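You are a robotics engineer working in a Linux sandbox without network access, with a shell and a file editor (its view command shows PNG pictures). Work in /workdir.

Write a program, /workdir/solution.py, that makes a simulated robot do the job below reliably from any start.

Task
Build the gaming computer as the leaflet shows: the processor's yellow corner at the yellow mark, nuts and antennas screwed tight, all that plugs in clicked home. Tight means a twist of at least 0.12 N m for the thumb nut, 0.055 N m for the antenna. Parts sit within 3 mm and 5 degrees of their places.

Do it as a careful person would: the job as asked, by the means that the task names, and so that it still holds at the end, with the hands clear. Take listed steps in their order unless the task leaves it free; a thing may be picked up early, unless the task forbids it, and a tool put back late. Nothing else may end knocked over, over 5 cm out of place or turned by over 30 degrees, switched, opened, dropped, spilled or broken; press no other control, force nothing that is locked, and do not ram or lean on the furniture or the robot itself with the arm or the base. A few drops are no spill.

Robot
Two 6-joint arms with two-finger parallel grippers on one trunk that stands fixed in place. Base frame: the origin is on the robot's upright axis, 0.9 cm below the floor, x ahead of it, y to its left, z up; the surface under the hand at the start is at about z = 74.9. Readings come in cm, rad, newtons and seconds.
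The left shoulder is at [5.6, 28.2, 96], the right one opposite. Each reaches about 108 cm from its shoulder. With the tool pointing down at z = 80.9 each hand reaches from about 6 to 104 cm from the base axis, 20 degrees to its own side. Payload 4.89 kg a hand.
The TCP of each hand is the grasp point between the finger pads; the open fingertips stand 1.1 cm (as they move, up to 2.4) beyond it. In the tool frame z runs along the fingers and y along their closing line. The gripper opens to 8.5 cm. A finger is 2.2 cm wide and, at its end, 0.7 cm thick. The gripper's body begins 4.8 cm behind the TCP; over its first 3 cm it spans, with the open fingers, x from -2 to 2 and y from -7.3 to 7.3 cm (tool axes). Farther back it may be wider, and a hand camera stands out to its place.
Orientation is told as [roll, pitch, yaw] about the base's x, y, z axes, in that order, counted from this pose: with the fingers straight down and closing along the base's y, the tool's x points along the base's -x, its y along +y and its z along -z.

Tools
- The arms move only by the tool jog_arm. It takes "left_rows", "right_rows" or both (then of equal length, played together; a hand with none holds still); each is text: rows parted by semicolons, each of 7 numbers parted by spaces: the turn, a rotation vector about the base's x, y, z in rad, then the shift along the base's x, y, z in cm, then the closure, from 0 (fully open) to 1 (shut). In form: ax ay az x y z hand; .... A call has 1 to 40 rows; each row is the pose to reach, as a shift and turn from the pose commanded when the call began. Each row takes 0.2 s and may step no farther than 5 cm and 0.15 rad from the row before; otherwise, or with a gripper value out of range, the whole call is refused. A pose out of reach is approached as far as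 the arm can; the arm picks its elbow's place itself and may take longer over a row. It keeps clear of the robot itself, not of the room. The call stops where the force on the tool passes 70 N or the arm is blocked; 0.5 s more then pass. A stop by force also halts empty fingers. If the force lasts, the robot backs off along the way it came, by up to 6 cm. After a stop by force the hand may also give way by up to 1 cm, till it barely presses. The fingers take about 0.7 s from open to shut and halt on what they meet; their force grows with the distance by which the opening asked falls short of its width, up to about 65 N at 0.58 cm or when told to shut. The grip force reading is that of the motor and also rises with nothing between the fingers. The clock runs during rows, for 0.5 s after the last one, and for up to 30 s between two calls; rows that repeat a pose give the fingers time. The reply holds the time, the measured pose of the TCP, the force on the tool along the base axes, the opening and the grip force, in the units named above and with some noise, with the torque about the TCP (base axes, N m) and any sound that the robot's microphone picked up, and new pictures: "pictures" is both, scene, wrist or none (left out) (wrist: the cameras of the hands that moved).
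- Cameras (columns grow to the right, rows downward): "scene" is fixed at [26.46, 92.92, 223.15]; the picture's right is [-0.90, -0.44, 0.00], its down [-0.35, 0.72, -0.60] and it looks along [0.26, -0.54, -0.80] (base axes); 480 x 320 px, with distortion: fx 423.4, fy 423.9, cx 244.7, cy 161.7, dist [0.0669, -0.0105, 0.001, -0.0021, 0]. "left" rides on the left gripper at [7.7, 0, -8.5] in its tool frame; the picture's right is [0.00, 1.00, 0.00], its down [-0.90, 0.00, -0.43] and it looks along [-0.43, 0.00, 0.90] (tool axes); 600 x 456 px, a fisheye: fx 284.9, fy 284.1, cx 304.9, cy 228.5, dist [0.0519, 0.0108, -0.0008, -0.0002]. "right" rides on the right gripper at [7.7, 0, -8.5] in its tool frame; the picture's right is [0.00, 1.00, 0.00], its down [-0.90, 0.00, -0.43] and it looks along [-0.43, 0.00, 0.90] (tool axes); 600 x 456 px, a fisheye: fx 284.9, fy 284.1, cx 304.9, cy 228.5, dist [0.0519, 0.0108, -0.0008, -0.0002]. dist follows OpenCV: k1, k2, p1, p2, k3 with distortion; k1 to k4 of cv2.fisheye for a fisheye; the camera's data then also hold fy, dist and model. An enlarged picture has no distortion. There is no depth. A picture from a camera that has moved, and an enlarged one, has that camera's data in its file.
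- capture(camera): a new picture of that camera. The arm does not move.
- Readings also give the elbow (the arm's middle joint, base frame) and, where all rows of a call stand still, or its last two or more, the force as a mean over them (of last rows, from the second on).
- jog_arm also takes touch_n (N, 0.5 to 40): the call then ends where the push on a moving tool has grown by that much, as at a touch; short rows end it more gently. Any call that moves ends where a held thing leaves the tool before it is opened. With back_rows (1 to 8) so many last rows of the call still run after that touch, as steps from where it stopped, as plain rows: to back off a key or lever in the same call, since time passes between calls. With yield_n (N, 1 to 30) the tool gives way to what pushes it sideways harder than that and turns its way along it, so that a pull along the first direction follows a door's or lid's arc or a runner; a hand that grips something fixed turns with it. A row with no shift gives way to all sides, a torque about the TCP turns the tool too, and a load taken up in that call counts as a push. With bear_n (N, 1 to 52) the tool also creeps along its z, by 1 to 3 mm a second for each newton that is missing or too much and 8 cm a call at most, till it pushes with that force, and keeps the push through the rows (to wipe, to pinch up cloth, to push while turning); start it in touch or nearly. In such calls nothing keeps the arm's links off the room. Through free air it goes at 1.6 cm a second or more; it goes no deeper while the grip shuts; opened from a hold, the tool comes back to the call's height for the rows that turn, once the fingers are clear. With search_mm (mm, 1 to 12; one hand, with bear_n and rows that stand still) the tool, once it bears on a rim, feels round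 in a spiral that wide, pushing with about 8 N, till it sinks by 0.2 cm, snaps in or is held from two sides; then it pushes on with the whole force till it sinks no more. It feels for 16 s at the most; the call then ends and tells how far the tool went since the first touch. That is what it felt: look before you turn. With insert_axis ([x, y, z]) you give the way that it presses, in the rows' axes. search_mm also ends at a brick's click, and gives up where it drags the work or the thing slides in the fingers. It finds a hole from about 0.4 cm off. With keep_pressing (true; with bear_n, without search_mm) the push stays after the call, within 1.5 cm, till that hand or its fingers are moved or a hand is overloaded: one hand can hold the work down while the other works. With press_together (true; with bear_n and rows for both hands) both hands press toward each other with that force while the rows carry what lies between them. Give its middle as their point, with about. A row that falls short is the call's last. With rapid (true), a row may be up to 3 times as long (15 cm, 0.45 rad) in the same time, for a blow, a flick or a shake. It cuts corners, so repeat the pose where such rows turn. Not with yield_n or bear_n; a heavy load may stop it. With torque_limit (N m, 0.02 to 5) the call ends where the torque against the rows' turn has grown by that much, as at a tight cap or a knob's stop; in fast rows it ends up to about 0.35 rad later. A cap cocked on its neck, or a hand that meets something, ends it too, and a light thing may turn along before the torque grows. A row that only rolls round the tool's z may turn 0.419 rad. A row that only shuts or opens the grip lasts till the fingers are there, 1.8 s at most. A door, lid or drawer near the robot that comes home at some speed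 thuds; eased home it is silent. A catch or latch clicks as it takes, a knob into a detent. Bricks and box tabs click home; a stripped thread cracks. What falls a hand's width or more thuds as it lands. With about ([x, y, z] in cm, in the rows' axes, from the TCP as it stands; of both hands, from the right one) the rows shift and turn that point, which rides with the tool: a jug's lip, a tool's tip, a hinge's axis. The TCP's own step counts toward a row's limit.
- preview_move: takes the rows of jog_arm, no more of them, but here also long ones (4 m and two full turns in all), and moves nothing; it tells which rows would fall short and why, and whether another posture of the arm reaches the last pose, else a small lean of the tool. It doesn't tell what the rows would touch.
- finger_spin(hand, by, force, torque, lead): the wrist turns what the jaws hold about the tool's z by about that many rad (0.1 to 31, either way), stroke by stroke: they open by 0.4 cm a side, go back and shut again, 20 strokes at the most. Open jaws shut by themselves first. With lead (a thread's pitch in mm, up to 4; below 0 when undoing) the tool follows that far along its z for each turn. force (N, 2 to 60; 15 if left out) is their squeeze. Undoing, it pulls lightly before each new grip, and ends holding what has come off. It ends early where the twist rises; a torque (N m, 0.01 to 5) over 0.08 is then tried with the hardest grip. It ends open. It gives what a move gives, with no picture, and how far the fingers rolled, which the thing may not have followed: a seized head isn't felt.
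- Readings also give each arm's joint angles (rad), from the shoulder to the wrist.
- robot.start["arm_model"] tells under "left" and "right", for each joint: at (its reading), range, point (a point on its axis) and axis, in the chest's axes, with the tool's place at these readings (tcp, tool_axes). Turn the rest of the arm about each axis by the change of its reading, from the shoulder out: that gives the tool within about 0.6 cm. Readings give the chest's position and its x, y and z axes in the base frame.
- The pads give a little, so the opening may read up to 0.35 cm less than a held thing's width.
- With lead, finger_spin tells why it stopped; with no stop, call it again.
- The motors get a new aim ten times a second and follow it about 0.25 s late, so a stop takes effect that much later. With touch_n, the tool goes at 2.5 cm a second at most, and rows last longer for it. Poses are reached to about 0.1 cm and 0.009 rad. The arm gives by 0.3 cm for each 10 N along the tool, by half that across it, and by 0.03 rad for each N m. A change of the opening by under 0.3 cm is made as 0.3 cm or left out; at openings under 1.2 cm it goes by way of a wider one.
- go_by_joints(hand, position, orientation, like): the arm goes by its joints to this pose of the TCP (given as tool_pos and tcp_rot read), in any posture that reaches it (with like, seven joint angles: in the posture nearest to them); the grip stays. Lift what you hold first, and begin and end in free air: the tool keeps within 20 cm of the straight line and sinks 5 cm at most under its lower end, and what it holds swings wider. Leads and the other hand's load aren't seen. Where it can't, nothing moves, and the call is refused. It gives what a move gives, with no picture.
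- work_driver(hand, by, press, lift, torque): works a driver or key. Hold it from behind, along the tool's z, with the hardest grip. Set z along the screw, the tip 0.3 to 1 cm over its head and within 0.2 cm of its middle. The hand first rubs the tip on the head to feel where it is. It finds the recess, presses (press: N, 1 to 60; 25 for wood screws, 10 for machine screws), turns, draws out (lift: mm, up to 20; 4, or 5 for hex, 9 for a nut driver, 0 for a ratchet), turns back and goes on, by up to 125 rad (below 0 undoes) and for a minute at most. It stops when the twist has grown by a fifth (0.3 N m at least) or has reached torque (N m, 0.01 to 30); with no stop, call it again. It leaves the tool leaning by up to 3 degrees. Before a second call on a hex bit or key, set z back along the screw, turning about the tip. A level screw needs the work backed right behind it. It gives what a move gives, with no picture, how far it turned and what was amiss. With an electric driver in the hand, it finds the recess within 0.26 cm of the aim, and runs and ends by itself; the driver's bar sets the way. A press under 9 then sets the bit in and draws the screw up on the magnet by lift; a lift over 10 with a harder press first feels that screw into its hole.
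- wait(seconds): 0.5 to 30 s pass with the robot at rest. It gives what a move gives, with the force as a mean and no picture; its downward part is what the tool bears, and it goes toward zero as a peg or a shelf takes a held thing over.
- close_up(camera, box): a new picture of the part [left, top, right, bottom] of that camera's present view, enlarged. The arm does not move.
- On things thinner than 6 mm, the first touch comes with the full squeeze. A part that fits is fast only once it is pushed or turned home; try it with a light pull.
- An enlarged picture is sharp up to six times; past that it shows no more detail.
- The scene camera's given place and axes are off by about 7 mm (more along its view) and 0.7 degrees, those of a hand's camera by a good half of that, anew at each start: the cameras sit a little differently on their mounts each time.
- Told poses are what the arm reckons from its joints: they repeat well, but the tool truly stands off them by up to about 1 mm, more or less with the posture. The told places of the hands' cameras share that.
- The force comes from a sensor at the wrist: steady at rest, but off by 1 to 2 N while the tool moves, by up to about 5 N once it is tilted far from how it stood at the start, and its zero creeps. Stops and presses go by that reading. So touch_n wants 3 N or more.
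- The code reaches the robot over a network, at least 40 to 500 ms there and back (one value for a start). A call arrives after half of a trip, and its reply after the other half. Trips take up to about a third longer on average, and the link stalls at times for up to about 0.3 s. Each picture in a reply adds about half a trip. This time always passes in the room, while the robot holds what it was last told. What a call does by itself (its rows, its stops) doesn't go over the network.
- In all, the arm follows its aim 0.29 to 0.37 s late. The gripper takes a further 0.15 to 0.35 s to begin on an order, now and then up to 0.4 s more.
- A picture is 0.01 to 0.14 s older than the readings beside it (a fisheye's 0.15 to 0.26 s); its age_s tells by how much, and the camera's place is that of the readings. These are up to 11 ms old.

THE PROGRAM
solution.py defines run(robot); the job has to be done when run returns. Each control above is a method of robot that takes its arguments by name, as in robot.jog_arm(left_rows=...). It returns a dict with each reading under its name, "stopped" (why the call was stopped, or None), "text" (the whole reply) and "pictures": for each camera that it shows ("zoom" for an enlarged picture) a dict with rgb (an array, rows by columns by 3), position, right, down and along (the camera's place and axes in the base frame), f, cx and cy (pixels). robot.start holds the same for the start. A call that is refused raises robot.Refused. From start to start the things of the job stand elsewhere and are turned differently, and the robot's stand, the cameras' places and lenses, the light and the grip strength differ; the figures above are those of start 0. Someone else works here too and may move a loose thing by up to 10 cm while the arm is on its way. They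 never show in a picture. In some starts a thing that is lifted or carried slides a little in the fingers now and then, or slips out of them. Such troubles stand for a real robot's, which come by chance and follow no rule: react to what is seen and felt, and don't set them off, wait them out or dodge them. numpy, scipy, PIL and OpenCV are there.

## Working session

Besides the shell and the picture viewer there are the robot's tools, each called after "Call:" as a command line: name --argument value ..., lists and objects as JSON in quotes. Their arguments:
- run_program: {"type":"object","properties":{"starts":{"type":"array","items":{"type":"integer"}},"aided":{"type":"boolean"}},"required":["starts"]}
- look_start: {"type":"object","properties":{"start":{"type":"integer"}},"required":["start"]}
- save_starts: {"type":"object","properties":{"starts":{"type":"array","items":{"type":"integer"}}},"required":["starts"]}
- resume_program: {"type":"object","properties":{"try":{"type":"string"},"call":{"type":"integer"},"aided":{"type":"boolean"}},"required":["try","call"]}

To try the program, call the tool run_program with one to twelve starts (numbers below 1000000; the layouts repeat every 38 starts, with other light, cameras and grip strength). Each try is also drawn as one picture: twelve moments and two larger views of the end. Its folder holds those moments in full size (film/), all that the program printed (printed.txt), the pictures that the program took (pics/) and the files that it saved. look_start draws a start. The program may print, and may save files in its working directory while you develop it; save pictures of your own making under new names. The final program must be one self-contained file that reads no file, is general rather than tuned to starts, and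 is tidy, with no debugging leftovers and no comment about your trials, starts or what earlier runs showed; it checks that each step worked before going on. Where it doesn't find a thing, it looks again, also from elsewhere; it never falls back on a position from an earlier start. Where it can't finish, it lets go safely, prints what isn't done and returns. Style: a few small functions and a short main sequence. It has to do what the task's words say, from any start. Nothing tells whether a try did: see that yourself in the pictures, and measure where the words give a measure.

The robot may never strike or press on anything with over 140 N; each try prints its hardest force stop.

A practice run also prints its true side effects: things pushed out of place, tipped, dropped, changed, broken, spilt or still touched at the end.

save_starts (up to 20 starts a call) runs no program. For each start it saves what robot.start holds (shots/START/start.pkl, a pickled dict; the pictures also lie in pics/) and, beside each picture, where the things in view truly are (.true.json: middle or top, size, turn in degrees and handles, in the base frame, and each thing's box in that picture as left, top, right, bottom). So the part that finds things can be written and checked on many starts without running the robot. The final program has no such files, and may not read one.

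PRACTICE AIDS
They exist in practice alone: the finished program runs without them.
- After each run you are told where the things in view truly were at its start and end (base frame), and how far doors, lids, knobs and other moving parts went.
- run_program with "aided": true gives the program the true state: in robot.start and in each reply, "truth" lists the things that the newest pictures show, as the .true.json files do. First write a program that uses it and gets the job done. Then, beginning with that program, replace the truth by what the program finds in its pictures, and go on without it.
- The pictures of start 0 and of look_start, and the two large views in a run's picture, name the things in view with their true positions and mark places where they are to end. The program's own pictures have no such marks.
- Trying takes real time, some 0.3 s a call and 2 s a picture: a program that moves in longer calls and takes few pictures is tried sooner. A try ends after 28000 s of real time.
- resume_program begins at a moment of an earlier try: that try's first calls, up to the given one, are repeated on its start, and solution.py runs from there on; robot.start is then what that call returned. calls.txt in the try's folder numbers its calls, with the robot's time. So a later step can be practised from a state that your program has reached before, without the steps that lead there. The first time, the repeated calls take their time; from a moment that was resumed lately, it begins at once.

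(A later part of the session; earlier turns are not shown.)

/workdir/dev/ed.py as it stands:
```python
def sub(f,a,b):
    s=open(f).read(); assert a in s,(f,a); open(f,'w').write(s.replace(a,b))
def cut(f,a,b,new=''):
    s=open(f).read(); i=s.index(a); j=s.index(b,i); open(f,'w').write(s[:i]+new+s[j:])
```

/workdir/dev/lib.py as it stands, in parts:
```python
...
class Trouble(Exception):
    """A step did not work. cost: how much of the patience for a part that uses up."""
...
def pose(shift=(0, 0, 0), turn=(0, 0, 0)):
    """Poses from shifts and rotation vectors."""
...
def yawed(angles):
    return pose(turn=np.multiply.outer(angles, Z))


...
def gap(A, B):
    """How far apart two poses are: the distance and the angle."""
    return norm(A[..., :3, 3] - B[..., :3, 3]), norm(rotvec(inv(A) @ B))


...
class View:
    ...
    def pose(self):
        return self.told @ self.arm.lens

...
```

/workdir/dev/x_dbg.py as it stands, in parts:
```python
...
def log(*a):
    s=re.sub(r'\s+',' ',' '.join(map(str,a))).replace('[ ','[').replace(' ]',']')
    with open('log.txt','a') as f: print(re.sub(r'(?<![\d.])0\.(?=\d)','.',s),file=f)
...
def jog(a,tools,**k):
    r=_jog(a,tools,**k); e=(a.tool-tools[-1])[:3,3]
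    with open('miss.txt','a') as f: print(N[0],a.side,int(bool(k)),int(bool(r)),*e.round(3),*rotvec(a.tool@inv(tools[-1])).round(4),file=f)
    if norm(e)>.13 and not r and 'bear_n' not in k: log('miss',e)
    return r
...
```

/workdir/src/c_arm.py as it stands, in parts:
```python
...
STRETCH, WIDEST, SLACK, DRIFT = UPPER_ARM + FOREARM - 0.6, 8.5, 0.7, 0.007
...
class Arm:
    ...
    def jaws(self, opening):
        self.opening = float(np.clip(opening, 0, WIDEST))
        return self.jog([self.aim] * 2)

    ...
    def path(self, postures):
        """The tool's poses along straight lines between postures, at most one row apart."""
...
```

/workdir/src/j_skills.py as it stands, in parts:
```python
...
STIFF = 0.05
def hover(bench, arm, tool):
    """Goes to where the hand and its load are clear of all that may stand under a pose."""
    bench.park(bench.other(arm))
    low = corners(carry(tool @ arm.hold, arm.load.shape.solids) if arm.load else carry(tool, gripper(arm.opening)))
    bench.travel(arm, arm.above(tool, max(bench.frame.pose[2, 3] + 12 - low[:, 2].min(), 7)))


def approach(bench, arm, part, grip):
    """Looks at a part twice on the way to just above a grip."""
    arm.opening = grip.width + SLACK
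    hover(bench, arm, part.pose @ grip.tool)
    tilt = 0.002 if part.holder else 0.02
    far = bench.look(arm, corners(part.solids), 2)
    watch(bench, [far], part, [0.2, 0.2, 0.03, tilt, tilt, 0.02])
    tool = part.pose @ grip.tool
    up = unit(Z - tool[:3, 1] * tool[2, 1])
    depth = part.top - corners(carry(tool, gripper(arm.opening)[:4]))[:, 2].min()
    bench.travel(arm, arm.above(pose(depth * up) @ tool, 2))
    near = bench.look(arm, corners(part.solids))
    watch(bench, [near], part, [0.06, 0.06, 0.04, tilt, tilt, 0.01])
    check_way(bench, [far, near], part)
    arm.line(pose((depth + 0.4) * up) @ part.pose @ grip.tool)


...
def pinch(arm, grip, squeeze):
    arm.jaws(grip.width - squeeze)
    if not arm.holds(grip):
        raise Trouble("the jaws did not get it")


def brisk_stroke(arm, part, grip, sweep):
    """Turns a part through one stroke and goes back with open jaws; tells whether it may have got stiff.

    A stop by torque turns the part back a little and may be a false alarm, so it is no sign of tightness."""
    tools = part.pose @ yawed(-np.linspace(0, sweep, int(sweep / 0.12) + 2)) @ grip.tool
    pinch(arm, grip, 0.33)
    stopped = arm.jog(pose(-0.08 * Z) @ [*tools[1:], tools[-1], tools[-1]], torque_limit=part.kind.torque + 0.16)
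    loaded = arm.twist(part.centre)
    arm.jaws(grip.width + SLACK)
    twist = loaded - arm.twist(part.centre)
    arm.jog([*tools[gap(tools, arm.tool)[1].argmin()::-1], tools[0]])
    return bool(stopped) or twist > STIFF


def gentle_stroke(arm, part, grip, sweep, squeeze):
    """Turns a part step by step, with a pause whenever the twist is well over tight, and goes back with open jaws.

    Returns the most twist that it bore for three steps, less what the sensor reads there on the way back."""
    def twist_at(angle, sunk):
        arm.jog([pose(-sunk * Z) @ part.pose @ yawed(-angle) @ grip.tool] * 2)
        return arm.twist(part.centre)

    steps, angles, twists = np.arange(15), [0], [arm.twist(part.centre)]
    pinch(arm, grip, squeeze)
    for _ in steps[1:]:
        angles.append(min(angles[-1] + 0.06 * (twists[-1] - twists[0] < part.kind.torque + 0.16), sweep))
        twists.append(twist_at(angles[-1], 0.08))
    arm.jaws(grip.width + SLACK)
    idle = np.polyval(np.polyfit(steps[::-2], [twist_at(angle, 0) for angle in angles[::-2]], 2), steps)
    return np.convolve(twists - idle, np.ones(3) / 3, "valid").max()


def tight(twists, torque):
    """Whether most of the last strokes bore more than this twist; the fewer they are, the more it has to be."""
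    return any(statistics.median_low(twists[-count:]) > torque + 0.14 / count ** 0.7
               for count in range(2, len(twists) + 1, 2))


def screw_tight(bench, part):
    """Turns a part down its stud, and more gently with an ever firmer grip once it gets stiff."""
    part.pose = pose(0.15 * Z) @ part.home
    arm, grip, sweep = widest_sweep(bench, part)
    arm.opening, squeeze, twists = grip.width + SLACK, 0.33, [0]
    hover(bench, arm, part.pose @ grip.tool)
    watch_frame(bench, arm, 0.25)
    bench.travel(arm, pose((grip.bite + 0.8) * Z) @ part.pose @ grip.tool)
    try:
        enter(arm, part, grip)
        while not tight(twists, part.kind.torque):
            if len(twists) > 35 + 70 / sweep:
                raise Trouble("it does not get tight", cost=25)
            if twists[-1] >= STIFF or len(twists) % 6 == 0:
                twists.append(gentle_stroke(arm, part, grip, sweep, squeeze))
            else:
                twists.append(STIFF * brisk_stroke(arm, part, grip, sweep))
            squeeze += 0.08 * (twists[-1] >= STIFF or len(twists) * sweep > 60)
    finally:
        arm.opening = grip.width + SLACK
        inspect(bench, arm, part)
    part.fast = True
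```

```bash
cd /workdir && cat src/k_main.py && grep -n "NUT\b\|ANTENNA\b" src/*.py | head -30 && cat dev/x_dbg.py dev/x_tw.py dev/x_cfg.py dev/x_sub.py
```

```text
# --------------------------------------------------------------------------------------------------------- job

def perform(bench, part, moves):
    """Carries out the cheapest of these moves."""
    move = min(moves, key=lambda each: each.cost + part.whim(), default=None)
    if move is None:
        raise Trouble("no way to move it was found")
    if move.grip is not None and part.holder is not move.arm:
        approach(bench, move.arm, part, move.grip)
        lift(move.arm, part, move.grip)
    move.skill(bench, move.arm, part, *move.goal)


def advance(bench, part):
    """Takes a part one move nearer to being fast in its seat, and then puts back what had to make room.

    A fallen part that gives trouble may lean on the others of its step, so these are mounted first."""
    lost = [holder for holder in (bench.frame, *bench.trays) if holder.lost]
    alike = [other for other in bench.parts if other.holder in bench.trays and np.allclose(other.size, part.size)]
    if lost:
        refind(bench, lost[0])
    elif part.fast:
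        perform(bench, part, ways_back(bench, bench.displaced()))
    elif part.lost and part.holder in bench.arms:
        lay_down(bench, part.holder)
    elif part.setbacks > 2 and not part.holder and alike:
        install(bench, alike[0])
    elif part.lost:
        locate(bench, part)
    elif part.holder is bench.frame and part.kind.torque:
        screw_tight(bench, part)
    elif part.holder is bench.frame and part.kind.clicks:
        press_home(bench, part)
    else:
        perform(bench, part, ways_to_seat(bench, part))


def install(bench, part):
    patience, fumbles = 70, 0
    while patience >= 0 and (not part.fast or bench.displaced()):
        try:
            advance(bench, part)
            patience -= 1
        except (Trouble, bench.robot.Refused) as trouble:
            print(f"Trying the {part.name} again: {trouble}")
            fumbles = fumbles + 1 if part.holder in bench.arms else 0
            part.lost = not part.fast and not 0 < fumbles < 5
            part.setbacks += 1
            bench.frame.lost |= part.setbacks == 3
            patience -= getattr(trouble, "cost", 4)
    if not part.fast:
        raise Trouble(f"the {part.name} could not be mounted")


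def clear_hands(bench):
    for arm in bench.arms:
        try:
            if arm.load:
                lay_down(bench, arm)
            bench.park(arm)
        except (Trouble, bench.robot.Refused) as trouble:
            print(f"Clearing the {arm.side} hand: {trouble}")


def run(robot):
    bench = Bench(robot)
    try:
        look_around(bench)
        for part in bench.parts:
            install(bench, part)
        print("The computer is built" + (", but a tray is not back in its place." if bench.displaced() else "."))
    except (Trouble, robot.Refused) as trouble:
        mounted = [part.name for part in bench.parts if part.fast]
        print(f"Stopped: {trouble}. Not done:", ", ".join(step[0] for step in STEPS if step[0] not in mounted))
    clear_hands(bench)
src/b_shapes.py:155:NUT = Kind(
src/b_shapes.py:191:ANTENNA = Kind(
src/b_shapes.py:205:    ("first thumb nut", NUT, "left", (-4.5, -3, 0.4), (-12.8, 3.6, 3.4)),
src/b_shapes.py:206:    ("second thumb nut", NUT, "left", (-9, -3, 0.4), (-2.8, 3.6, 3.4)),
src/b_shapes.py:219:    ("first antenna", ANTENNA, "left", (-4.5, 10, 0.4), (-15, 8.5, 3.6)),
src/b_shapes.py:220:    ("second antenna", ANTENNA, "left", (-9, 10, 0.4), (-15, -2, 3.6)))
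import pickle,re,time,types,traceback
np.set_printoptions(precision=2,suppress=True,linewidth=220)
CAP=5500; N=[0]; TRUTH=[]; CASES=[]
def log(*a):
    s=re.sub(r'\s+',' ',' '.join(map(str,a))).replace('[ ','[').replace(' ]',']')
    with open('log.txt','a') as f: print(re.sub(r'(?<![\d.])0\.(?=\d)','.',s),file=f)
def true_off(thing,place):
    c=apply(place,thing.middle); L=[t for t in TRUTH if thing.name.split()[-1] in t['name'] and 'centre' in t]
    if not L: return ''
    t=min(L,key=lambda t:norm(c-t['centre'])); return 'TRUE %s tilt %s'%((t['centre']-c).round(2),t.get('tilt'))
def overlay(bench,views,thing,place,tag):
  for i,v in enumerate(views):
    im=np.ascontiguousarray(v.rgb[...,::-1]); P=inv(v.pose)@place; blockers=np.concatenate([o.solids for o in bench.things if o is not thing])
    try:
        px,tn,*_=edge_rows(v,thing.shape,np.concatenate([blockers,v.blockers]),P,[P])
        for p,t in zip(px,tn): cv2.line(im,tuple(np.rint((p-2*t)*16).astype(int).tolist()),tuple(np.rint((p+2*t)*16).astype(int).tolist()),(255,0,255),1,8,4)
    except Exception as e: pass
    cv2.imwrite('%s%04d%s_%s.jpg'%(tag,N[0],'abc'[i]*(len(views)>1),thing.name.split()[-1]),im)
def wrap(f):
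    old=globals()[f.__name__[1:]]; globals()[f.__name__[1:]]=functools.wraps(old)(lambda *a,**k:f(old,*a,**k))
SC=[]
@wrap
def _placed(old,*a,**k):
    r=old(*a,**k); SC.append('%.2f'%r[1]); return r
@wrap
def _judged(old,*a,**k):
    r=old(*a,**k); SC[-1]+='/%.2f'%r[0]; return r
def record(bench,views,thing,sigma,axes,**k):
    with open('cases.pkl','ab') as f: pickle.dump(dict(n=N[0],views=[(v.n,v.pose,v.focal,v.middle,v.blockers.astype('f4')) for v in views],name=thing.name,poses=[t.pose for t in bench.things],k=bench.frame.scale,sigma=sigma,axes=axes,truth=[t for t in TRUTH if thing.name.split()[-1] in t['name']],**k),f)
def moved(thing,A,B): return apply(B,thing.middle)-apply(A,thing.middle),np.degrees(rotvec(B@inv(A))).round(1),true_off(thing,B)
@wrap
def _watch(old,bench,views,thing,sigma,*a,**k):
    T=thing.pose; SC.clear(); record(bench,views,thing,sigma,None,kind='watch')
    try: old(bench,views,thing,sigma,*a,**k)
    finally:
        log('watch',thing.name,*SC,*moved(thing,T,thing.pose))
        if thing.lost or thing is not bench.frame: overlay(bench,views[-1:],thing,thing.pose,'w')
@wrap
def _in_grip(old,bench,arm,view,guess,doubt):
    SC.clear(); record(bench,[view],arm.load,doubt*np.array([1,.1,1,.05,.25,.05]),arm.pads,kind='grip',guess=guess); r=old(bench,arm,view,guess,doubt)
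    log('in_grip',*SC,*moved(arm.load,guess,r[1])); overlay(bench,[view],arm.load,r[1],'w'); return r
SV=[]
@wrap
def _side_view(old,bench,arm):
    SV[:]=[old(bench,arm)]; record(bench,SV,arm.load,None,arm.pads,kind='side'); return SV[0]
@wrap
def _seen_from_aside(old,bench,arm):
    SC.clear(); SV.clear(); p=arm.load; P=p.pose
    try: P=old(bench,arm); return P
    finally: log('aside',*SC,*moved(p,p.pose,P)); overlay(bench,SV,p,P,'a')
@wrap
def _spot(old,bench,views,part,middle,radius):
    record(bench,views,part,None,None,kind='spot',middle=middle); return old(bench,views,part,middle,radius)
@wrap
def _sharpen(old,bench,views,part,guess):
    SC.clear(); record(bench,views,part,None,None,kind='sharpen',guess=guess); r=old(bench,views,part,guess); log('sharpen',*SC,apply(r[1],part.middle),'up',r[1][2,:3],true_off(part,r[1])); overlay(bench,views,part,r[1],'s'); return r
@wrap
def _adjust(old,b,*a):
    SC.clear(); old(b,*a); log('adjust',*SC,'k %.4f'%b.frame.scale,true_off(b.frame,b.frame.pose))
@wrap
def _perform(old,b,p,M):
    M=list(M)
    if M: m=min(M,key=lambda m:m.cost); log('plan',m.arm.side,m.skill.__name__,'%.1f'%m.cost,'' if m.grip is None else 'z %s w %.2f'%(m.grip.tool[:3,2],m.grip.width))
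    old(b,p,M)
@wrap
def _gentle_stroke(old,*a):
    r=old(*a); log('stroke %.3f'%r,'sq %.2f'%a[-1],'g'); return r
@wrap
def _brisk_stroke(old,*a):
    r=old(*a); log('stroke %.3f'%(r*STIFF),'!' if r else '-'); return r
_seated=Part.seated.fget
def seated(p): log('offset',np.array(p.offset),p.fast); return _seated(p)
Part.seated=property(seated)
_jog=Arm.jog
def jog(a,tools,**k):
    r=_jog(a,tools,**k); e=(a.tool-tools[-1])[:3,3]
    with open('miss.txt','a') as f: print(N[0],a.side,int(bool(k)),int(bool(r)),*e.round(3),*rotvec(a.tool@inv(tools[-1])).round(4),file=f)
    if norm(e)>.13 and not r and 'bear_n' not in k: log('miss',e)
    return r
Arm.jog=jog
@wrap
def _advance(old,b,p):
    if not any(a.load for a in b.arms): snap(b)
    try: old(b,p)
    except (Trouble,b.robot.Refused) as e: log('TROUBLE',N[0],p.name,e); raise
@wrap
def _install(old,b,p):
    if not p.fast: log('=====',p.name,N[0]); old(b,p)
_look=Bench.look
def look(b,*a,**k):
    v=_look(b,*a,**k); v.n=N[0]; return v
Bench.look=look
_press=Arm.press
def press(a,*x,**k):
    _press(a,*x,**k)
    if a.load: log('height',np.array(a.load.offset))
Arm.press=press
class Spy:
    def __init__(s,r): s.r=r; s.start=r.start; s.Refused=r.Refused
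    def __getattr__(s,n):
        def f(**k):
            r=getattr(s.r,n)(**k); N[0]+=1
            if r.get('clock',0)>CAP: raise RuntimeError('clock cap')
            if 'truth' in r: TRUTH[:]=r['truth'] if isinstance(r['truth'],list) else r['truth']['things']
            if n not in('close_up','preview_move'):
                sd=k.get('hand') or ('left' if 'left_rows' in k else 'right')
                ex={a[-11:]:b for a,b in r.items() if not re.match('left|right|chest|clock|text|pictures|truth|stop',a)}
                st=(r['stopped'] or '').replace('the force on the tool changed by as much as was asked','touch').split('; the commanded')[0].replace('stopped in ','')
                log(N[0],'%.0fs'%r['clock'],sd[0],k.get(sd+'_rows','').count(';')+1,*['%s=%s'%x for x in k.items() if 'rows' not in x[0] and x[0] not in('hand','insert_axis')],np.array(r[sd+'_tool_pos']),'F',np.array(r[sd+'_force']),'Mz',r[sd+'_wrist_torque'][2],'w',r[sd+'_gripper_width'],r[sd+'_finger_force'],st[:250],ex or '',*[l for l in r['text'].split('\n') if not re.match('left|right|chest|clock|stop|heard|the (left|right) tool went',l)])
            return r
        return f
def snap(b):
    sp=b.robot; st=dict(start={k:v for k,v in sp.start.items() if k not in('truth','text','arm_model')},n=N[0],k=b.frame.scale,lens=[a.lens for a in b.arms],op=[a.opening for a in b.arms],aim=[a.aim for a in b.arms],poses=[t.pose for t in b.things],lk=b.things[1].scale,
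       parts=[(p.fast,p.lost,p.strayed,b.things.index(p.holder) if p.holder in b.things else None) for p in b.parts])
    st['start']['pictures']={k:{a:(c.shape if a=='rgb' else c) for a,c in v.items()} for k,v in st['start']['pictures'].items()}
    with open('snaps.pkl','ab') as f: pickle.dump(st,f)
    log('snap',N[0])
B=[]
@wrap
def _look_around(old,b):
    B.append(b)
    if 'STATE' not in globals(): return old(b)
    st=STATE; k=st['k']; P=st['poses']
    b.things=[Thing('frame',FRAME,k,P[0]),Thing('leaflet',LEAFLET,st['lk'],P[1]),Thing('left tray',LEFT_TRAY,k,P[2]),Thing('right tray',RIGHT_TRAY,k,P[3])]; b.frame=b.things[0]; b.trays=b.things[2:]
    b.parts=parts_in(dict(left=b.things[2],right=b.things[3]),b.frame); b.things+=b.parts
    for p,T,(d,l,sy,h) in zip(b.parts,P[4:],st['parts']): p.pose,p.fast,p.lost,p.strayed,p.holder=T,d,l,sy,None if h is None else b.things[h]
    for a,l,o,m in zip(b.arms,st['lens'],st['op'],st['aim']): a.lens,a.opening,a.aim,a.tool,a.width=l,o,m,m,o
@wrap
def _run(old,robot):
    sp=Spy(robot)
    if 'BLOB' in globals():
        import base64; st=globals()['STATE']=pickle.loads(base64.b64decode(BLOB)); sp.start=st['start']; N[0]=st['n']
        for v in sp.start['pictures'].values(): v['rgb']=np.zeros(v['rgb'],np.uint8)
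    try: old(sp)
    except Exception: log('CRASH',traceback.format_exc()); print(traceback.format_exc()[-700:])
_twist=Arm.twist; TW=[]
def twist(a,p): r=_twist(a,p); TW.append(r); return r
Arm.twist=twist
@wrap
def _gentle_stroke(old,arm,part,grip,sweep,squeeze):
    TW.clear(); r=old(arm,part,grip,sweep,squeeze)
    with open('tw.txt','a') as f: print(N[0],part.name[:8],'%.2f sq %.2f -> %.3f'%(sweep,squeeze,r),*['%d'%round(100*t) for t in TW],file=f)
    return r
ALWAYS=['first thumb nut','second thumb nut','first antenna','second antenna']
DROPS=[]
CAP=3000
DR=np.random.default_rng(0); DROP=set(); SUB=set()
@wrap
def _look_around(old,b):
    global DR
    DR=np.random.default_rng(int(abs(sum(b.robot.start['left_tool_pos']))*100)); old(b)
    SUB.update(ALWAYS); 
    for group in DROPS: DROP.add(str(DR.choice(group)))
    SUB.update(DROP)
    if any('nut' in n or 'fan' in n for n in SUB): SUB.update(['cooler'])
    if 'cooler' in SUB: SUB.add('processor')
@wrap
def _install(old,b,p):
    if p.name not in SUB: return
    FINDS[0]=0
    try: old(b,p)
    except Trouble as e: log('TROUBLE',N[0],'GAVE UP'); clear_hands(b)
FINDS=[0]
@wrap
def _best_find(old,*a):
    FINDS[0]+=1
    if FINDS[0]>(9 if a[1].name!='graphics card' else 22): raise Trouble('too many looks',cost=100)
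    return old(*a)
_travel=Bench.travel
def travel(b,arm,goal):
    if arm.load and arm.load.name in DROP:
        DROP.remove(arm.load.name); tools=b.route(arm,goal); i=DR.integers(min(len(tools),12)); log('DROP at',i,len(tools))
        arm.jog(tools[:i+1]); arm.opening=arm.width+1; arm.jog([tools[i]]+[[*tools,goal][i+1]]*3)
    _travel(b,arm,goal)
Bench.travel=travel
```

```bash
cd /workdir && cat dev/ed.py && sed -n '/^class Kind/,/^$/p' src/b_shapes.py && sed -n '150,160p;188,198p' src/b_shapes.py && grep -n "STIFF" src/*.py && grep -n "torque" src/*.py
```

```text
def sub(f,a,b):
    s=open(f).read(); assert a in s,(f,a); open(f,'w').write(s.replace(a,b))
def cut(f,a,b,new=''):
    s=open(f).read(); i=s.index(a); j=s.index(b,i); open(f,'w').write(s[:i]+new+s[j:])
class Kind:
    """A sort of part, upright with the origin under its middle.

           block(0, 0, 11.53, 1.55, 0.3, 0.6, "white"), *(rod(x, 0, 0.6, 0.6, 0.6) for x in (-5, 5)),
           *(block(0, y, 4, 0.125, 3.2, 3.2) for y in 0.3305 * (np.arange(1, 33) - 16.5)),
           *(block(x, 0, 0.22, 10.96, 3.2, 3.45, "black") for x in (-2.64, 2.64)),
           *(block(0, y, 5.5, d, 3.2, 3.45, "black") for y, d in ((-5.37, 0.22), (0, 0.5), (5.37, 0.22)))),
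    ((0, 0, 1.5, 0),), 1.6, 0.4, turns=2, clicks=False)
NUT = Kind(
    joined(rod(0, 0, 1.84, 3, 4.4, "gold"), rod(0, 0, 1.1, 0, 3, "gold"), rod(0, 0, 0.47, 4.4, 4.4)),
    ((0, 0, 1.2, 0),), 1.2, 0.8, turns=24, clicks=False, torque=0.12)
FAN = Kind(
    joined(block(0, 0, 5, 5, 0, 1.5, "black"), rod(0, 0, 4.7, 1.5, 1.5, "white"), rod(0, 0, 1.7, 1.47, 1.47),
           joined(rod(0, 0, 4.7, 0, 0, "white"), rod(0, 0, 1.7, 0, 0)).moved(DOWN)),
FLASH_KEY = Kind(
    joined(block(0, 0, 1.8, 0.87, 1.12, 5.1, "green", 0.25), block(0, 0, 1.2, 0.45, 0, 1.12, "yellow")),
    ((0, 0, 2.2, 0), (0, 1, 2.2, 0.5)), 0.87, 0.53, turns=2)
ANTENNA = Kind(
    joined(rod(0, 0, 1.27, 1.13, 8.25, "black"), rod(0, 0, 1.3, 0, 1.13, "gold"), hull(-0.3, 0.3, -0.3, 0.3, 8, 8.7)),
    ((0, 0, 2.2, 0),), 1.0, 0.6, turns=24, clicks=False, torque=0.055, sure=0.72)


def drive(colour):
    return Kind(block(0, 0, 7, 0.7, 0, 10, colour, 0.1), ((0, 0, 2.6, 0), (0, 1, 2.6, 1)), 1.82, 1.4, turns=2,
                mistaken=(1, 0, 0), telltales=tuple(dots((0, y, 7.8), 1.8 * X) for y in (-0.36, 0.36)))
src/j_skills.py:3:STIFF = 0.05
src/j_skills.py:279:    return bool(stopped) or twist > STIFF
src/j_skills.py:319:            if twists[-1] >= STIFF or len(twists) % 6 == 0:
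src/j_skills.py:322:                twists.append(STIFF * brisk_stroke(arm, part, grip, sweep))
src/j_skills.py:323:            squeeze += 0.08 * (twists[-1] >= STIFF or len(twists) * sweep > 60)
src/b_shapes.py:127:    turns: in how many ways it fits. torque: the twist that counts as tight.
src/b_shapes.py:137:    torque: float = 0
src/b_shapes.py:157:    ((0, 0, 1.2, 0),), 1.2, 0.8, turns=24, clicks=False, torque=0.12)
src/b_shapes.py:193:    ((0, 0, 2.2, 0),), 1.0, 0.6, turns=24, clicks=False, torque=0.055, sure=0.72)
src/c_arm.py:35:        self.force, self.torque = np.array([reply[self.side + "_force"], reply[self.side + "_wrist_torque"]])
src/c_arm.py:50:        """The torque on the tool about the upright through a point."""
src/c_arm.py:51:        return (self.torque + np.cross(self.tool[:3, 3] - point, self.force) / 100)[2]
src/d_world.py:48:        angle = np.arccos(min(local[2, 2], 1)) if self.kind.torque else gap(local, self.turns)[1].min()
src/d_world.py:53:        limits = 0.5 if self.kind.torque else 0.27, self.kind.rests + 0.15, 0.05 if self.size[2] < 2 else 0.09
src/h_track.py:140:    steady = (heights < 2.4 * heights.min()) & (np.arange(6) < (3 if part.kind.torque else 6)) | (np.arange(6) == 0)
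src/i_moves.py:17:    turns = part.turns if part.kind.torque else part.turns[:1]
src/i_moves.py:26:    costs[1:] += 0 if part.kind.torque else 3 if part.kind.clicks else 12
src/j_skills.py:218:    if not part.kind.clicks and not part.kind.torque:
src/j_skills.py:271:    A stop by torque turns the part back a little and may be a false alarm, so it is no sign of tightness."""
src/j_skills.py:274:    stopped = arm.jog(pose(-0.08 * Z) @ [*tools[1:], tools[-1], tools[-1]], torque_limit=part.kind.torque + 0.16)
src/j_skills.py:293:        angles.append(min(angles[-1] + 0.06 * (twists[-1] - twists[0] < part.kind.torque + 0.16), sweep))
src/j_skills.py:300:def tight(twists, torque):
src/j_skills.py:302:    return any(statistics.median_low(twists[-count:]) > torque + 0.14 / count ** 0.7
src/j_skills.py:316:        while not tight(twists, part.kind.torque):
src/k_main.py:30:    elif part.holder is bench.frame and part.kind.torque:
```

```bash
cd /workdir && for d in runs/039_start*; do echo "== $d"; awk '/^=====/{printf "\n%s %s: ",$2,$3} /^stroke/{printf "%d%s ", $2*100+0.5, ($NF=="g"?"g":($NF=="!"?"!":""))}' $d/log.txt | grep -E "thumb|antenna" | cut -c1-200; done
```

```text
== runs/039_start119
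first thumb: 0 0 0 0 0 5g 4g 0 0 5! 3g 3g 0 0 0 0 0 5g 0 0 0 0 0 2g 5! 11g 16g 14g 15g 19g 23g 18g 
second thumb: 0 0 0 0 0 2g 0 0 0 5! 13g 13g 13g 12g 12g 13g 14g 19g 19g 16g 19g 
first antenna: 0 0 0 5! 9g 4g 0 0 5! 8g 6g 12g 22g 23g 
second antenna: 0 0 0 0 5! 8g 4g 0 0 0 5! 17g 15g 
== runs/039_start120
first thumb: 0 0 0 0 0 2g 0 0 0 0 0 1g 0 0 0 0 0 3g 5! 3g 0 0 0 12g 13g 23g 23g 
second thumb: 0 0 0 0 0 1g 0 0 0 0 5! 15g 19g 25g 26g 
first antenna: 0 0 0 5! 4g 5g 6g 1g 0 5! 4g 5g 4g 0 0 0 0 18g 21g 
second antenna: 0 0 0 0 0 3g 0 0 0 0 0 4g 0 5! 10g 13g 14g 15g 
== runs/039_start131
first thumb: 
second thumb: 0 0 0 0 0 2g 0 0 0 0 0 1g 0 0 5! 21g 28g 
first antenna: 0 0 0 5! 5g 5g 0 5! 5g 0 0 4g 0 0 5! 41g 42g 
second antenna: 0 0 0 0 0 4g 0 0 5! 30g 29g 
== runs/039_start157
first thumb: 0 0 0 5! 8g 6g 5g 0 5! 9g 4g 3g 5! 4g 0 5! 10g 6g 8g 9g 7g 5g 6g 8g 9g 6g 7g 4g 0 8g 3g 5! 19g 29g 36g 
second thumb: 0 0 0 0 0 1g 0 0 0 5! 19g 27g 30g 
first antenna: 0 0 0 0 5! 9g 11g 8g 12g 6g 11g 10g 
second antenna: 0 0 0 0 0 8g 9g 6g 1g 0 0 31g 42g 
== runs/039_start190
first thumb: 0 0 0 0 0 1g 0 0 0 0 0 2g 0 0 5! 10g 13g 12g 18g 22g 17g 17g 
second thumb: 0 0 0 0 0 2g 0 0 0 0 0 2g 0 0 0 5! 13g 10g 14g 20g 22g 18g 
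first antenna: 0 0 0 0 5! 11g 10g 11g 14g 
second antenna: 0 0 0 0 0 14g 12g 13g 
== runs/039_start194
first thumb: 0 0 0 0 0 2g 0 0 0 0 0 2g 0 0 5! 11g 15g 17g 23g 24g 
second thumb: 0 0 0 0 0 1g 0 0 0 0 0 2g 0 0 0 5! 16g 19g 20g 24g 
first antenna: 0 0 0 0 0 1g 5! 13g 19g 20g 
second antenna: 0 0 0 0 0 2g 5! 15g 17g 
== runs/039_start233
first thumb: 5! 5g 0 0 0 3g 0 5! 6g 5g 0 4g 0 0 0 0 0 10g 5g 0 0 0 0 6g 5g 0 5! 30g 40g 
second thumb: 0 0 0 0 0 2g 0 0 0 0 5! 16g 20g 28g 29g 
first antenna: 0 0 5! 4g 0 5g 3g 0 0 0 5! 25g 27g 
second antenna: 0 5! 11g 8g 6g 8g 5g 5! 4g 5! 4g 9g 5g 9g 1g 5! 7g 6g 4g 5! 25g 50g 
== runs/039_start234
first thumb: 0 0 0 0 0 3g 0 0 0 0 0 5g 0 0 0 5! 0g 3g 0 0 5! 11g 18g 28g 26g 
second thumb: 0 0 0 0 0 2g 0 0 0 5! 14g 20g 28g 26g 
first antenna: 5! 3g 0 0 5! 2g 0 0 0 0 0 6g 6g 4g 0 0 0 20g 27g 
second antenna: 0 0 0 0 0 4g 0 0 0 0 0 3g 0 5! 20g 15g 
== runs/039_start245
first thumb: 0 0 0 0 0 4g 0 0 0 0 0 4g 0 0 0 0 0 3g 0 0 0 0 0 5g 5! 19g 31g 32g 
second thumb: 0 0 0 0 0 2g 0 0 0 0 0 2g 0 0 5! 27g 29g 
first antenna: 0 0 0 0 0 5g 3g 0 0 0 0 5g 4g 5! 37g 45g 
second antenna: 0 0 0 0 0 2g 0 0 5! 26g 38g 
== runs/039_start246
first thumb: 5! 5g 4g 0 0 4g 0 0 0 0 5! 6g 5g 4g 0 5! 5g 5g 7g 5g 6g 5g 4g 4g 0 0 0 0 0 3g 0 0 0 0 5! 25g 34g 
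second thumb: 0 0 0 0 0 6g 5g 0 5! 3g 0 5g 5g 0 0 0 0 4g 0 0 5! 27g 28g 
first antenna: 0 0 0 5! 6g 8g 6g 8g 8g 7g 6g 2g 0 0 0 5! 43g 42g 
second antenna: 0 0 0 0 0 5g 0 0 5! 20g 30g 
```

```bash
cd /workdir && sed -n '120,142p' src/b_shapes.py && cat > /tmp/e1.py <<'EOF'
import sys; sys.path.insert(0,'dev')
from ed import *
f='src/j_skills.py'
cut(f,'def brisk_stroke','def gentle_stroke','''def brisk_stroke(arm, part, grip, sweep):
    """Turns a part through one stroke and goes back with open jaws. Returns the angle, and STIFF if it may be so.

    A stop by torque turns the part back a little and may be a false alarm, so it is no sign of tightness."""
    angles = np.linspace(0, sweep, int(sweep / 0.12) + 2)
    tools = part.pose @ yawed(-angles) @ grip.tool
    pinch(arm, grip, 0.33)
    stopped = arm.jog(pose(-0.08 * Z) @ [*tools[1:], tools[-1], tools[-1]], torque_limit=part.kind.torque + 0.16)
    loaded, reached = arm.twist(part.centre), gap(tools, arm.tool)[1].argmin()
    arm.jaws(grip.width + SLACK)
    stiff = bool(stopped) or loaded - arm.twist(part.centre) > STIFF
    arm.jog([*tools[reached::-1], tools[0]])
    return angles[reached], STIFF * stiff


''')
sub(f,'''    Returns the most twist that it bore for three steps, less what the sensor reads there on the way back."""''',
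'''    Returns the angle, and the most twist borne for three steps less what the sensor reads there on the way back."""''')
sub(f,'''    return np.convolve(twists - idle''','''    return angles[-1], np.convolve(twists - idle''')
cut(f,'def tight(','def screw_tight','''def tight(kind, turned, twists):
    """Whether most of the last strokes bore more than the twist asked; the fewer they are, the more it has to be.

    Till the whole thread has surely been run down, only a twist far beyond the sensor's error counts."""
    if turned < kind.thread:
        return min(twists[-2:]) > kind.torque + 0.125
    return any(statistics.median_low(twists[-count:]) > kind.torque + 0.14 / count ** 0.7
               for count in range(2, len(twists) + 1, 2))


''')
cut(f,'    arm.opening, squeeze, twists = grip.width + SLACK, 0.33, [0]','    hover(bench, arm, part.pose @ grip.tool)','''    arm.opening, squeeze, turned, twists = grip.width + SLACK, 0.33, 0, [0]
''')
cut(f,'        while not tight(twists','    finally:\n        arm.opening = grip.width + SLACK\n        inspect','''        while not tight(part.kind, turned, twists):
            if len(twists) > 50 + 70 / sweep:
                raise Trouble("it does not get tight", cost=25)
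            if twists[-1] >= STIFF or len(twists) % 6 == 0:
                angle, twist = gentle_stroke(arm, part, grip, sweep, squeeze)
            else:
                angle, twist = brisk_stroke(arm, part, grip, sweep)
            turned += angle
            twists.append(twist)
            squeeze += 0.08 * (twist >= STIFF or turned > part.kind.thread)
''')
g='src/b_shapes.py'
sub(g,'torque: the twist that counts as tight.','torque: the twist that counts as tight. thread: a turn that surely runs it down.')
sub(g,'    torque: float = 0\n','    torque: float = 0\n    thread: float = 0\n')
sub(g,'torque=0.12)','torque=0.12, thread=48)')
sub(g,'torque=0.055, ','torque=0.055, thread=26, ')
sub('dev/x_dbg.py',"log('stroke %.3f'%r,'sq %.2f'%a[-1],'g')","log('stroke %.3f'%r[1],'%.2f'%r[0],'sq %.2f'%a[-1],'g')")
sub('dev/x_dbg.py',"log('stroke %.3f'%(r*STIFF),'!' if r else '-')","log('stroke %.3f'%r[1],'%.2f'%r[0],'!' if r[1] else '-')")
sub('dev/x_tw.py',"(sweep,squeeze,r)","(sweep,squeeze,r[1])")
sub('dev/x_dbg.py',"CAP=5500","CAP=7000")
EOF
python /tmp/e1.py && awk 'length>120{print FILENAME": "FNR}' src/*.py; sed -n '/def jaws/,/^$/p;/def holds/,/^$/p' src/c_arm.py; python dev/build.py && python dev/unused.py; sed -n '/^def brisk_stroke/,$p' src/j_skills.py
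```

```text
@dataclass
class Kind:
    """A sort of part, upright with the origin under its middle.

    grips: which of its boxes the jaws take to mount it, along which axis, how deep from its top, and at what cost.
    mouth: how high over home it meets its seat. rests: how high it may stay once it has gone in by a light push.
    turns: in how many ways it fits. torque: the twist that counts as tight.
    mistaken: the axis of a half turn after which it looks much the same but doesn't fit.
    telltales: rows of points on it that cross a mark, a notch, lettering or blades, but not after that half turn.
    sure: the least score in the pictures that nothing else on the table gets."""
    shape: Shape
    grips: tuple
    mouth: float
    rests: float
    turns: int = 1
    clicks: bool = True
    torque: float = 0
    mistaken: tuple = (0, 0, 0)
    telltales: tuple = ()
    sure: float = 0.62


    def holds(self, grip):
        return self.squeeze > 5 and max(grip.width - 0.6, 0.3) < self.width < grip.width + 0.4

    def jaws(self, opening):
        self.opening = float(np.clip(opening, 0, WIDEST))
        return self.jog([self.aim] * 2)

unused def __getitem__
unused def __len__
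[(28, 'adjust'), (27, 'likeness'), (26, 'fit'), (24, 'screw_tight'), (23, 'prism'), (22, 'press_home'), (22, 'advance'), (21, 'settle')] 197
def brisk_stroke(arm, part, grip, sweep):
    """Turns a part through one stroke and goes back with open jaws. Returns the angle, and STIFF if it may be so.

    A stop by torque turns the part back a little and may be a false alarm, so it is no sign of tightness."""
    angles = np.linspace(0, sweep, int(sweep / 0.12) + 2)
    tools = part.pose @ yawed(-angles) @ grip.tool
    pinch(arm, grip, 0.33)
    stopped = arm.jog(pose(-0.08 * Z) @ [*tools[1:], tools[-1], tools[-1]], torque_limit=part.kind.torque + 0.16)
    loaded, reached = arm.twist(part.centre), gap(tools, arm.tool)[1].argmin()
    arm.jaws(grip.width + SLACK)
    stiff = bool(stopped) or loaded - arm.twist(part.centre) > STIFF
    arm.jog([*tools[reached::-1], tools[0]])
    return angles[reached], STIFF * stiff


def gentle_stroke(arm, part, grip, sweep, squeeze):
    """Turns a part step by step, with a pause whenever the twist is well over tight, and goes back with open jaws.

    Returns the angle, and the most twist borne for three steps less what the sensor reads there on the way back."""
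    def twist_at(angle, sunk):
        arm.jog([pose(-sunk * Z) @ part.pose @ yawed(-angle) @ grip.tool] * 2)
        return arm.twist(part.centre)

    steps, angles, twists = np.arange(15), [0], [arm.twist(part.centre)]
    pinch(arm, grip, squeeze)
    for _ in steps[1:]:
        angles.append(min(angles[-1] + 0.06 * (twists[-1] - twists[0] < part.kind.torque + 0.16), sweep))
        twists.append(twist_at(angles[-1], 0.08))
    arm.jaws(grip.width + SLACK)
    idle = np.polyval(np.polyfit(steps[::-2], [twist_at(angle, 0) for angle in angles[::-2]], 2), steps)
    return angles[-1], np.convolve(twists - idle, np.ones(3) / 3, "valid").max()


def tight(kind, turned, twists):
    """Whether most of the last strokes bore more than the twist asked; the fewer they are, the more it has to be.

    Till the whole thread has surely been run down, only a twist far beyond the sensor's error counts."""
    if turned < kind.thread:
        return min(twists[-2:]) > kind.torque + 0.125
    return any(statistics.median_low(twists[-count:]) > kind.torque + 0.14 / count ** 0.7
               for count in range(2, len(twists) + 1, 2))


def screw_tight(bench, part):
    """Turns a part down its stud, and more gently with an ever firmer grip once it gets stiff."""
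    part.pose = pose(0.15 * Z) @ part.home
    arm, grip, sweep = widest_sweep(bench, part)
    arm.opening, squeeze, turned, twists = grip.width + SLACK, 0.33, 0, [0]
    hover(bench, arm, part.pose @ grip.tool)
    watch_frame(bench, arm, 0.25)
    bench.travel(arm, pose((grip.bite + 0.8) * Z) @ part.pose @ grip.tool)
    try:
        enter(arm, part, grip)
        while not tight(part.kind, turned, twists):
            if len(twists) > 50 + 70 / sweep:
                raise Trouble("it does not get tight", cost=25)
            if twists[-1] >= STIFF or len(twists) % 6 == 0:
                angle, twist = gentle_stroke(arm, part, grip, sweep, squeeze)
            else:
                angle, twist = brisk_stroke(arm, part, grip, sweep)
            turned += angle
            twists.append(twist)
            squeeze += 0.08 * (twist >= STIFF or turned > part.kind.thread)
    finally:
        arm.opening = grip.width + SLACK
        inspect(bench, arm, part)
    part.fast = True
```

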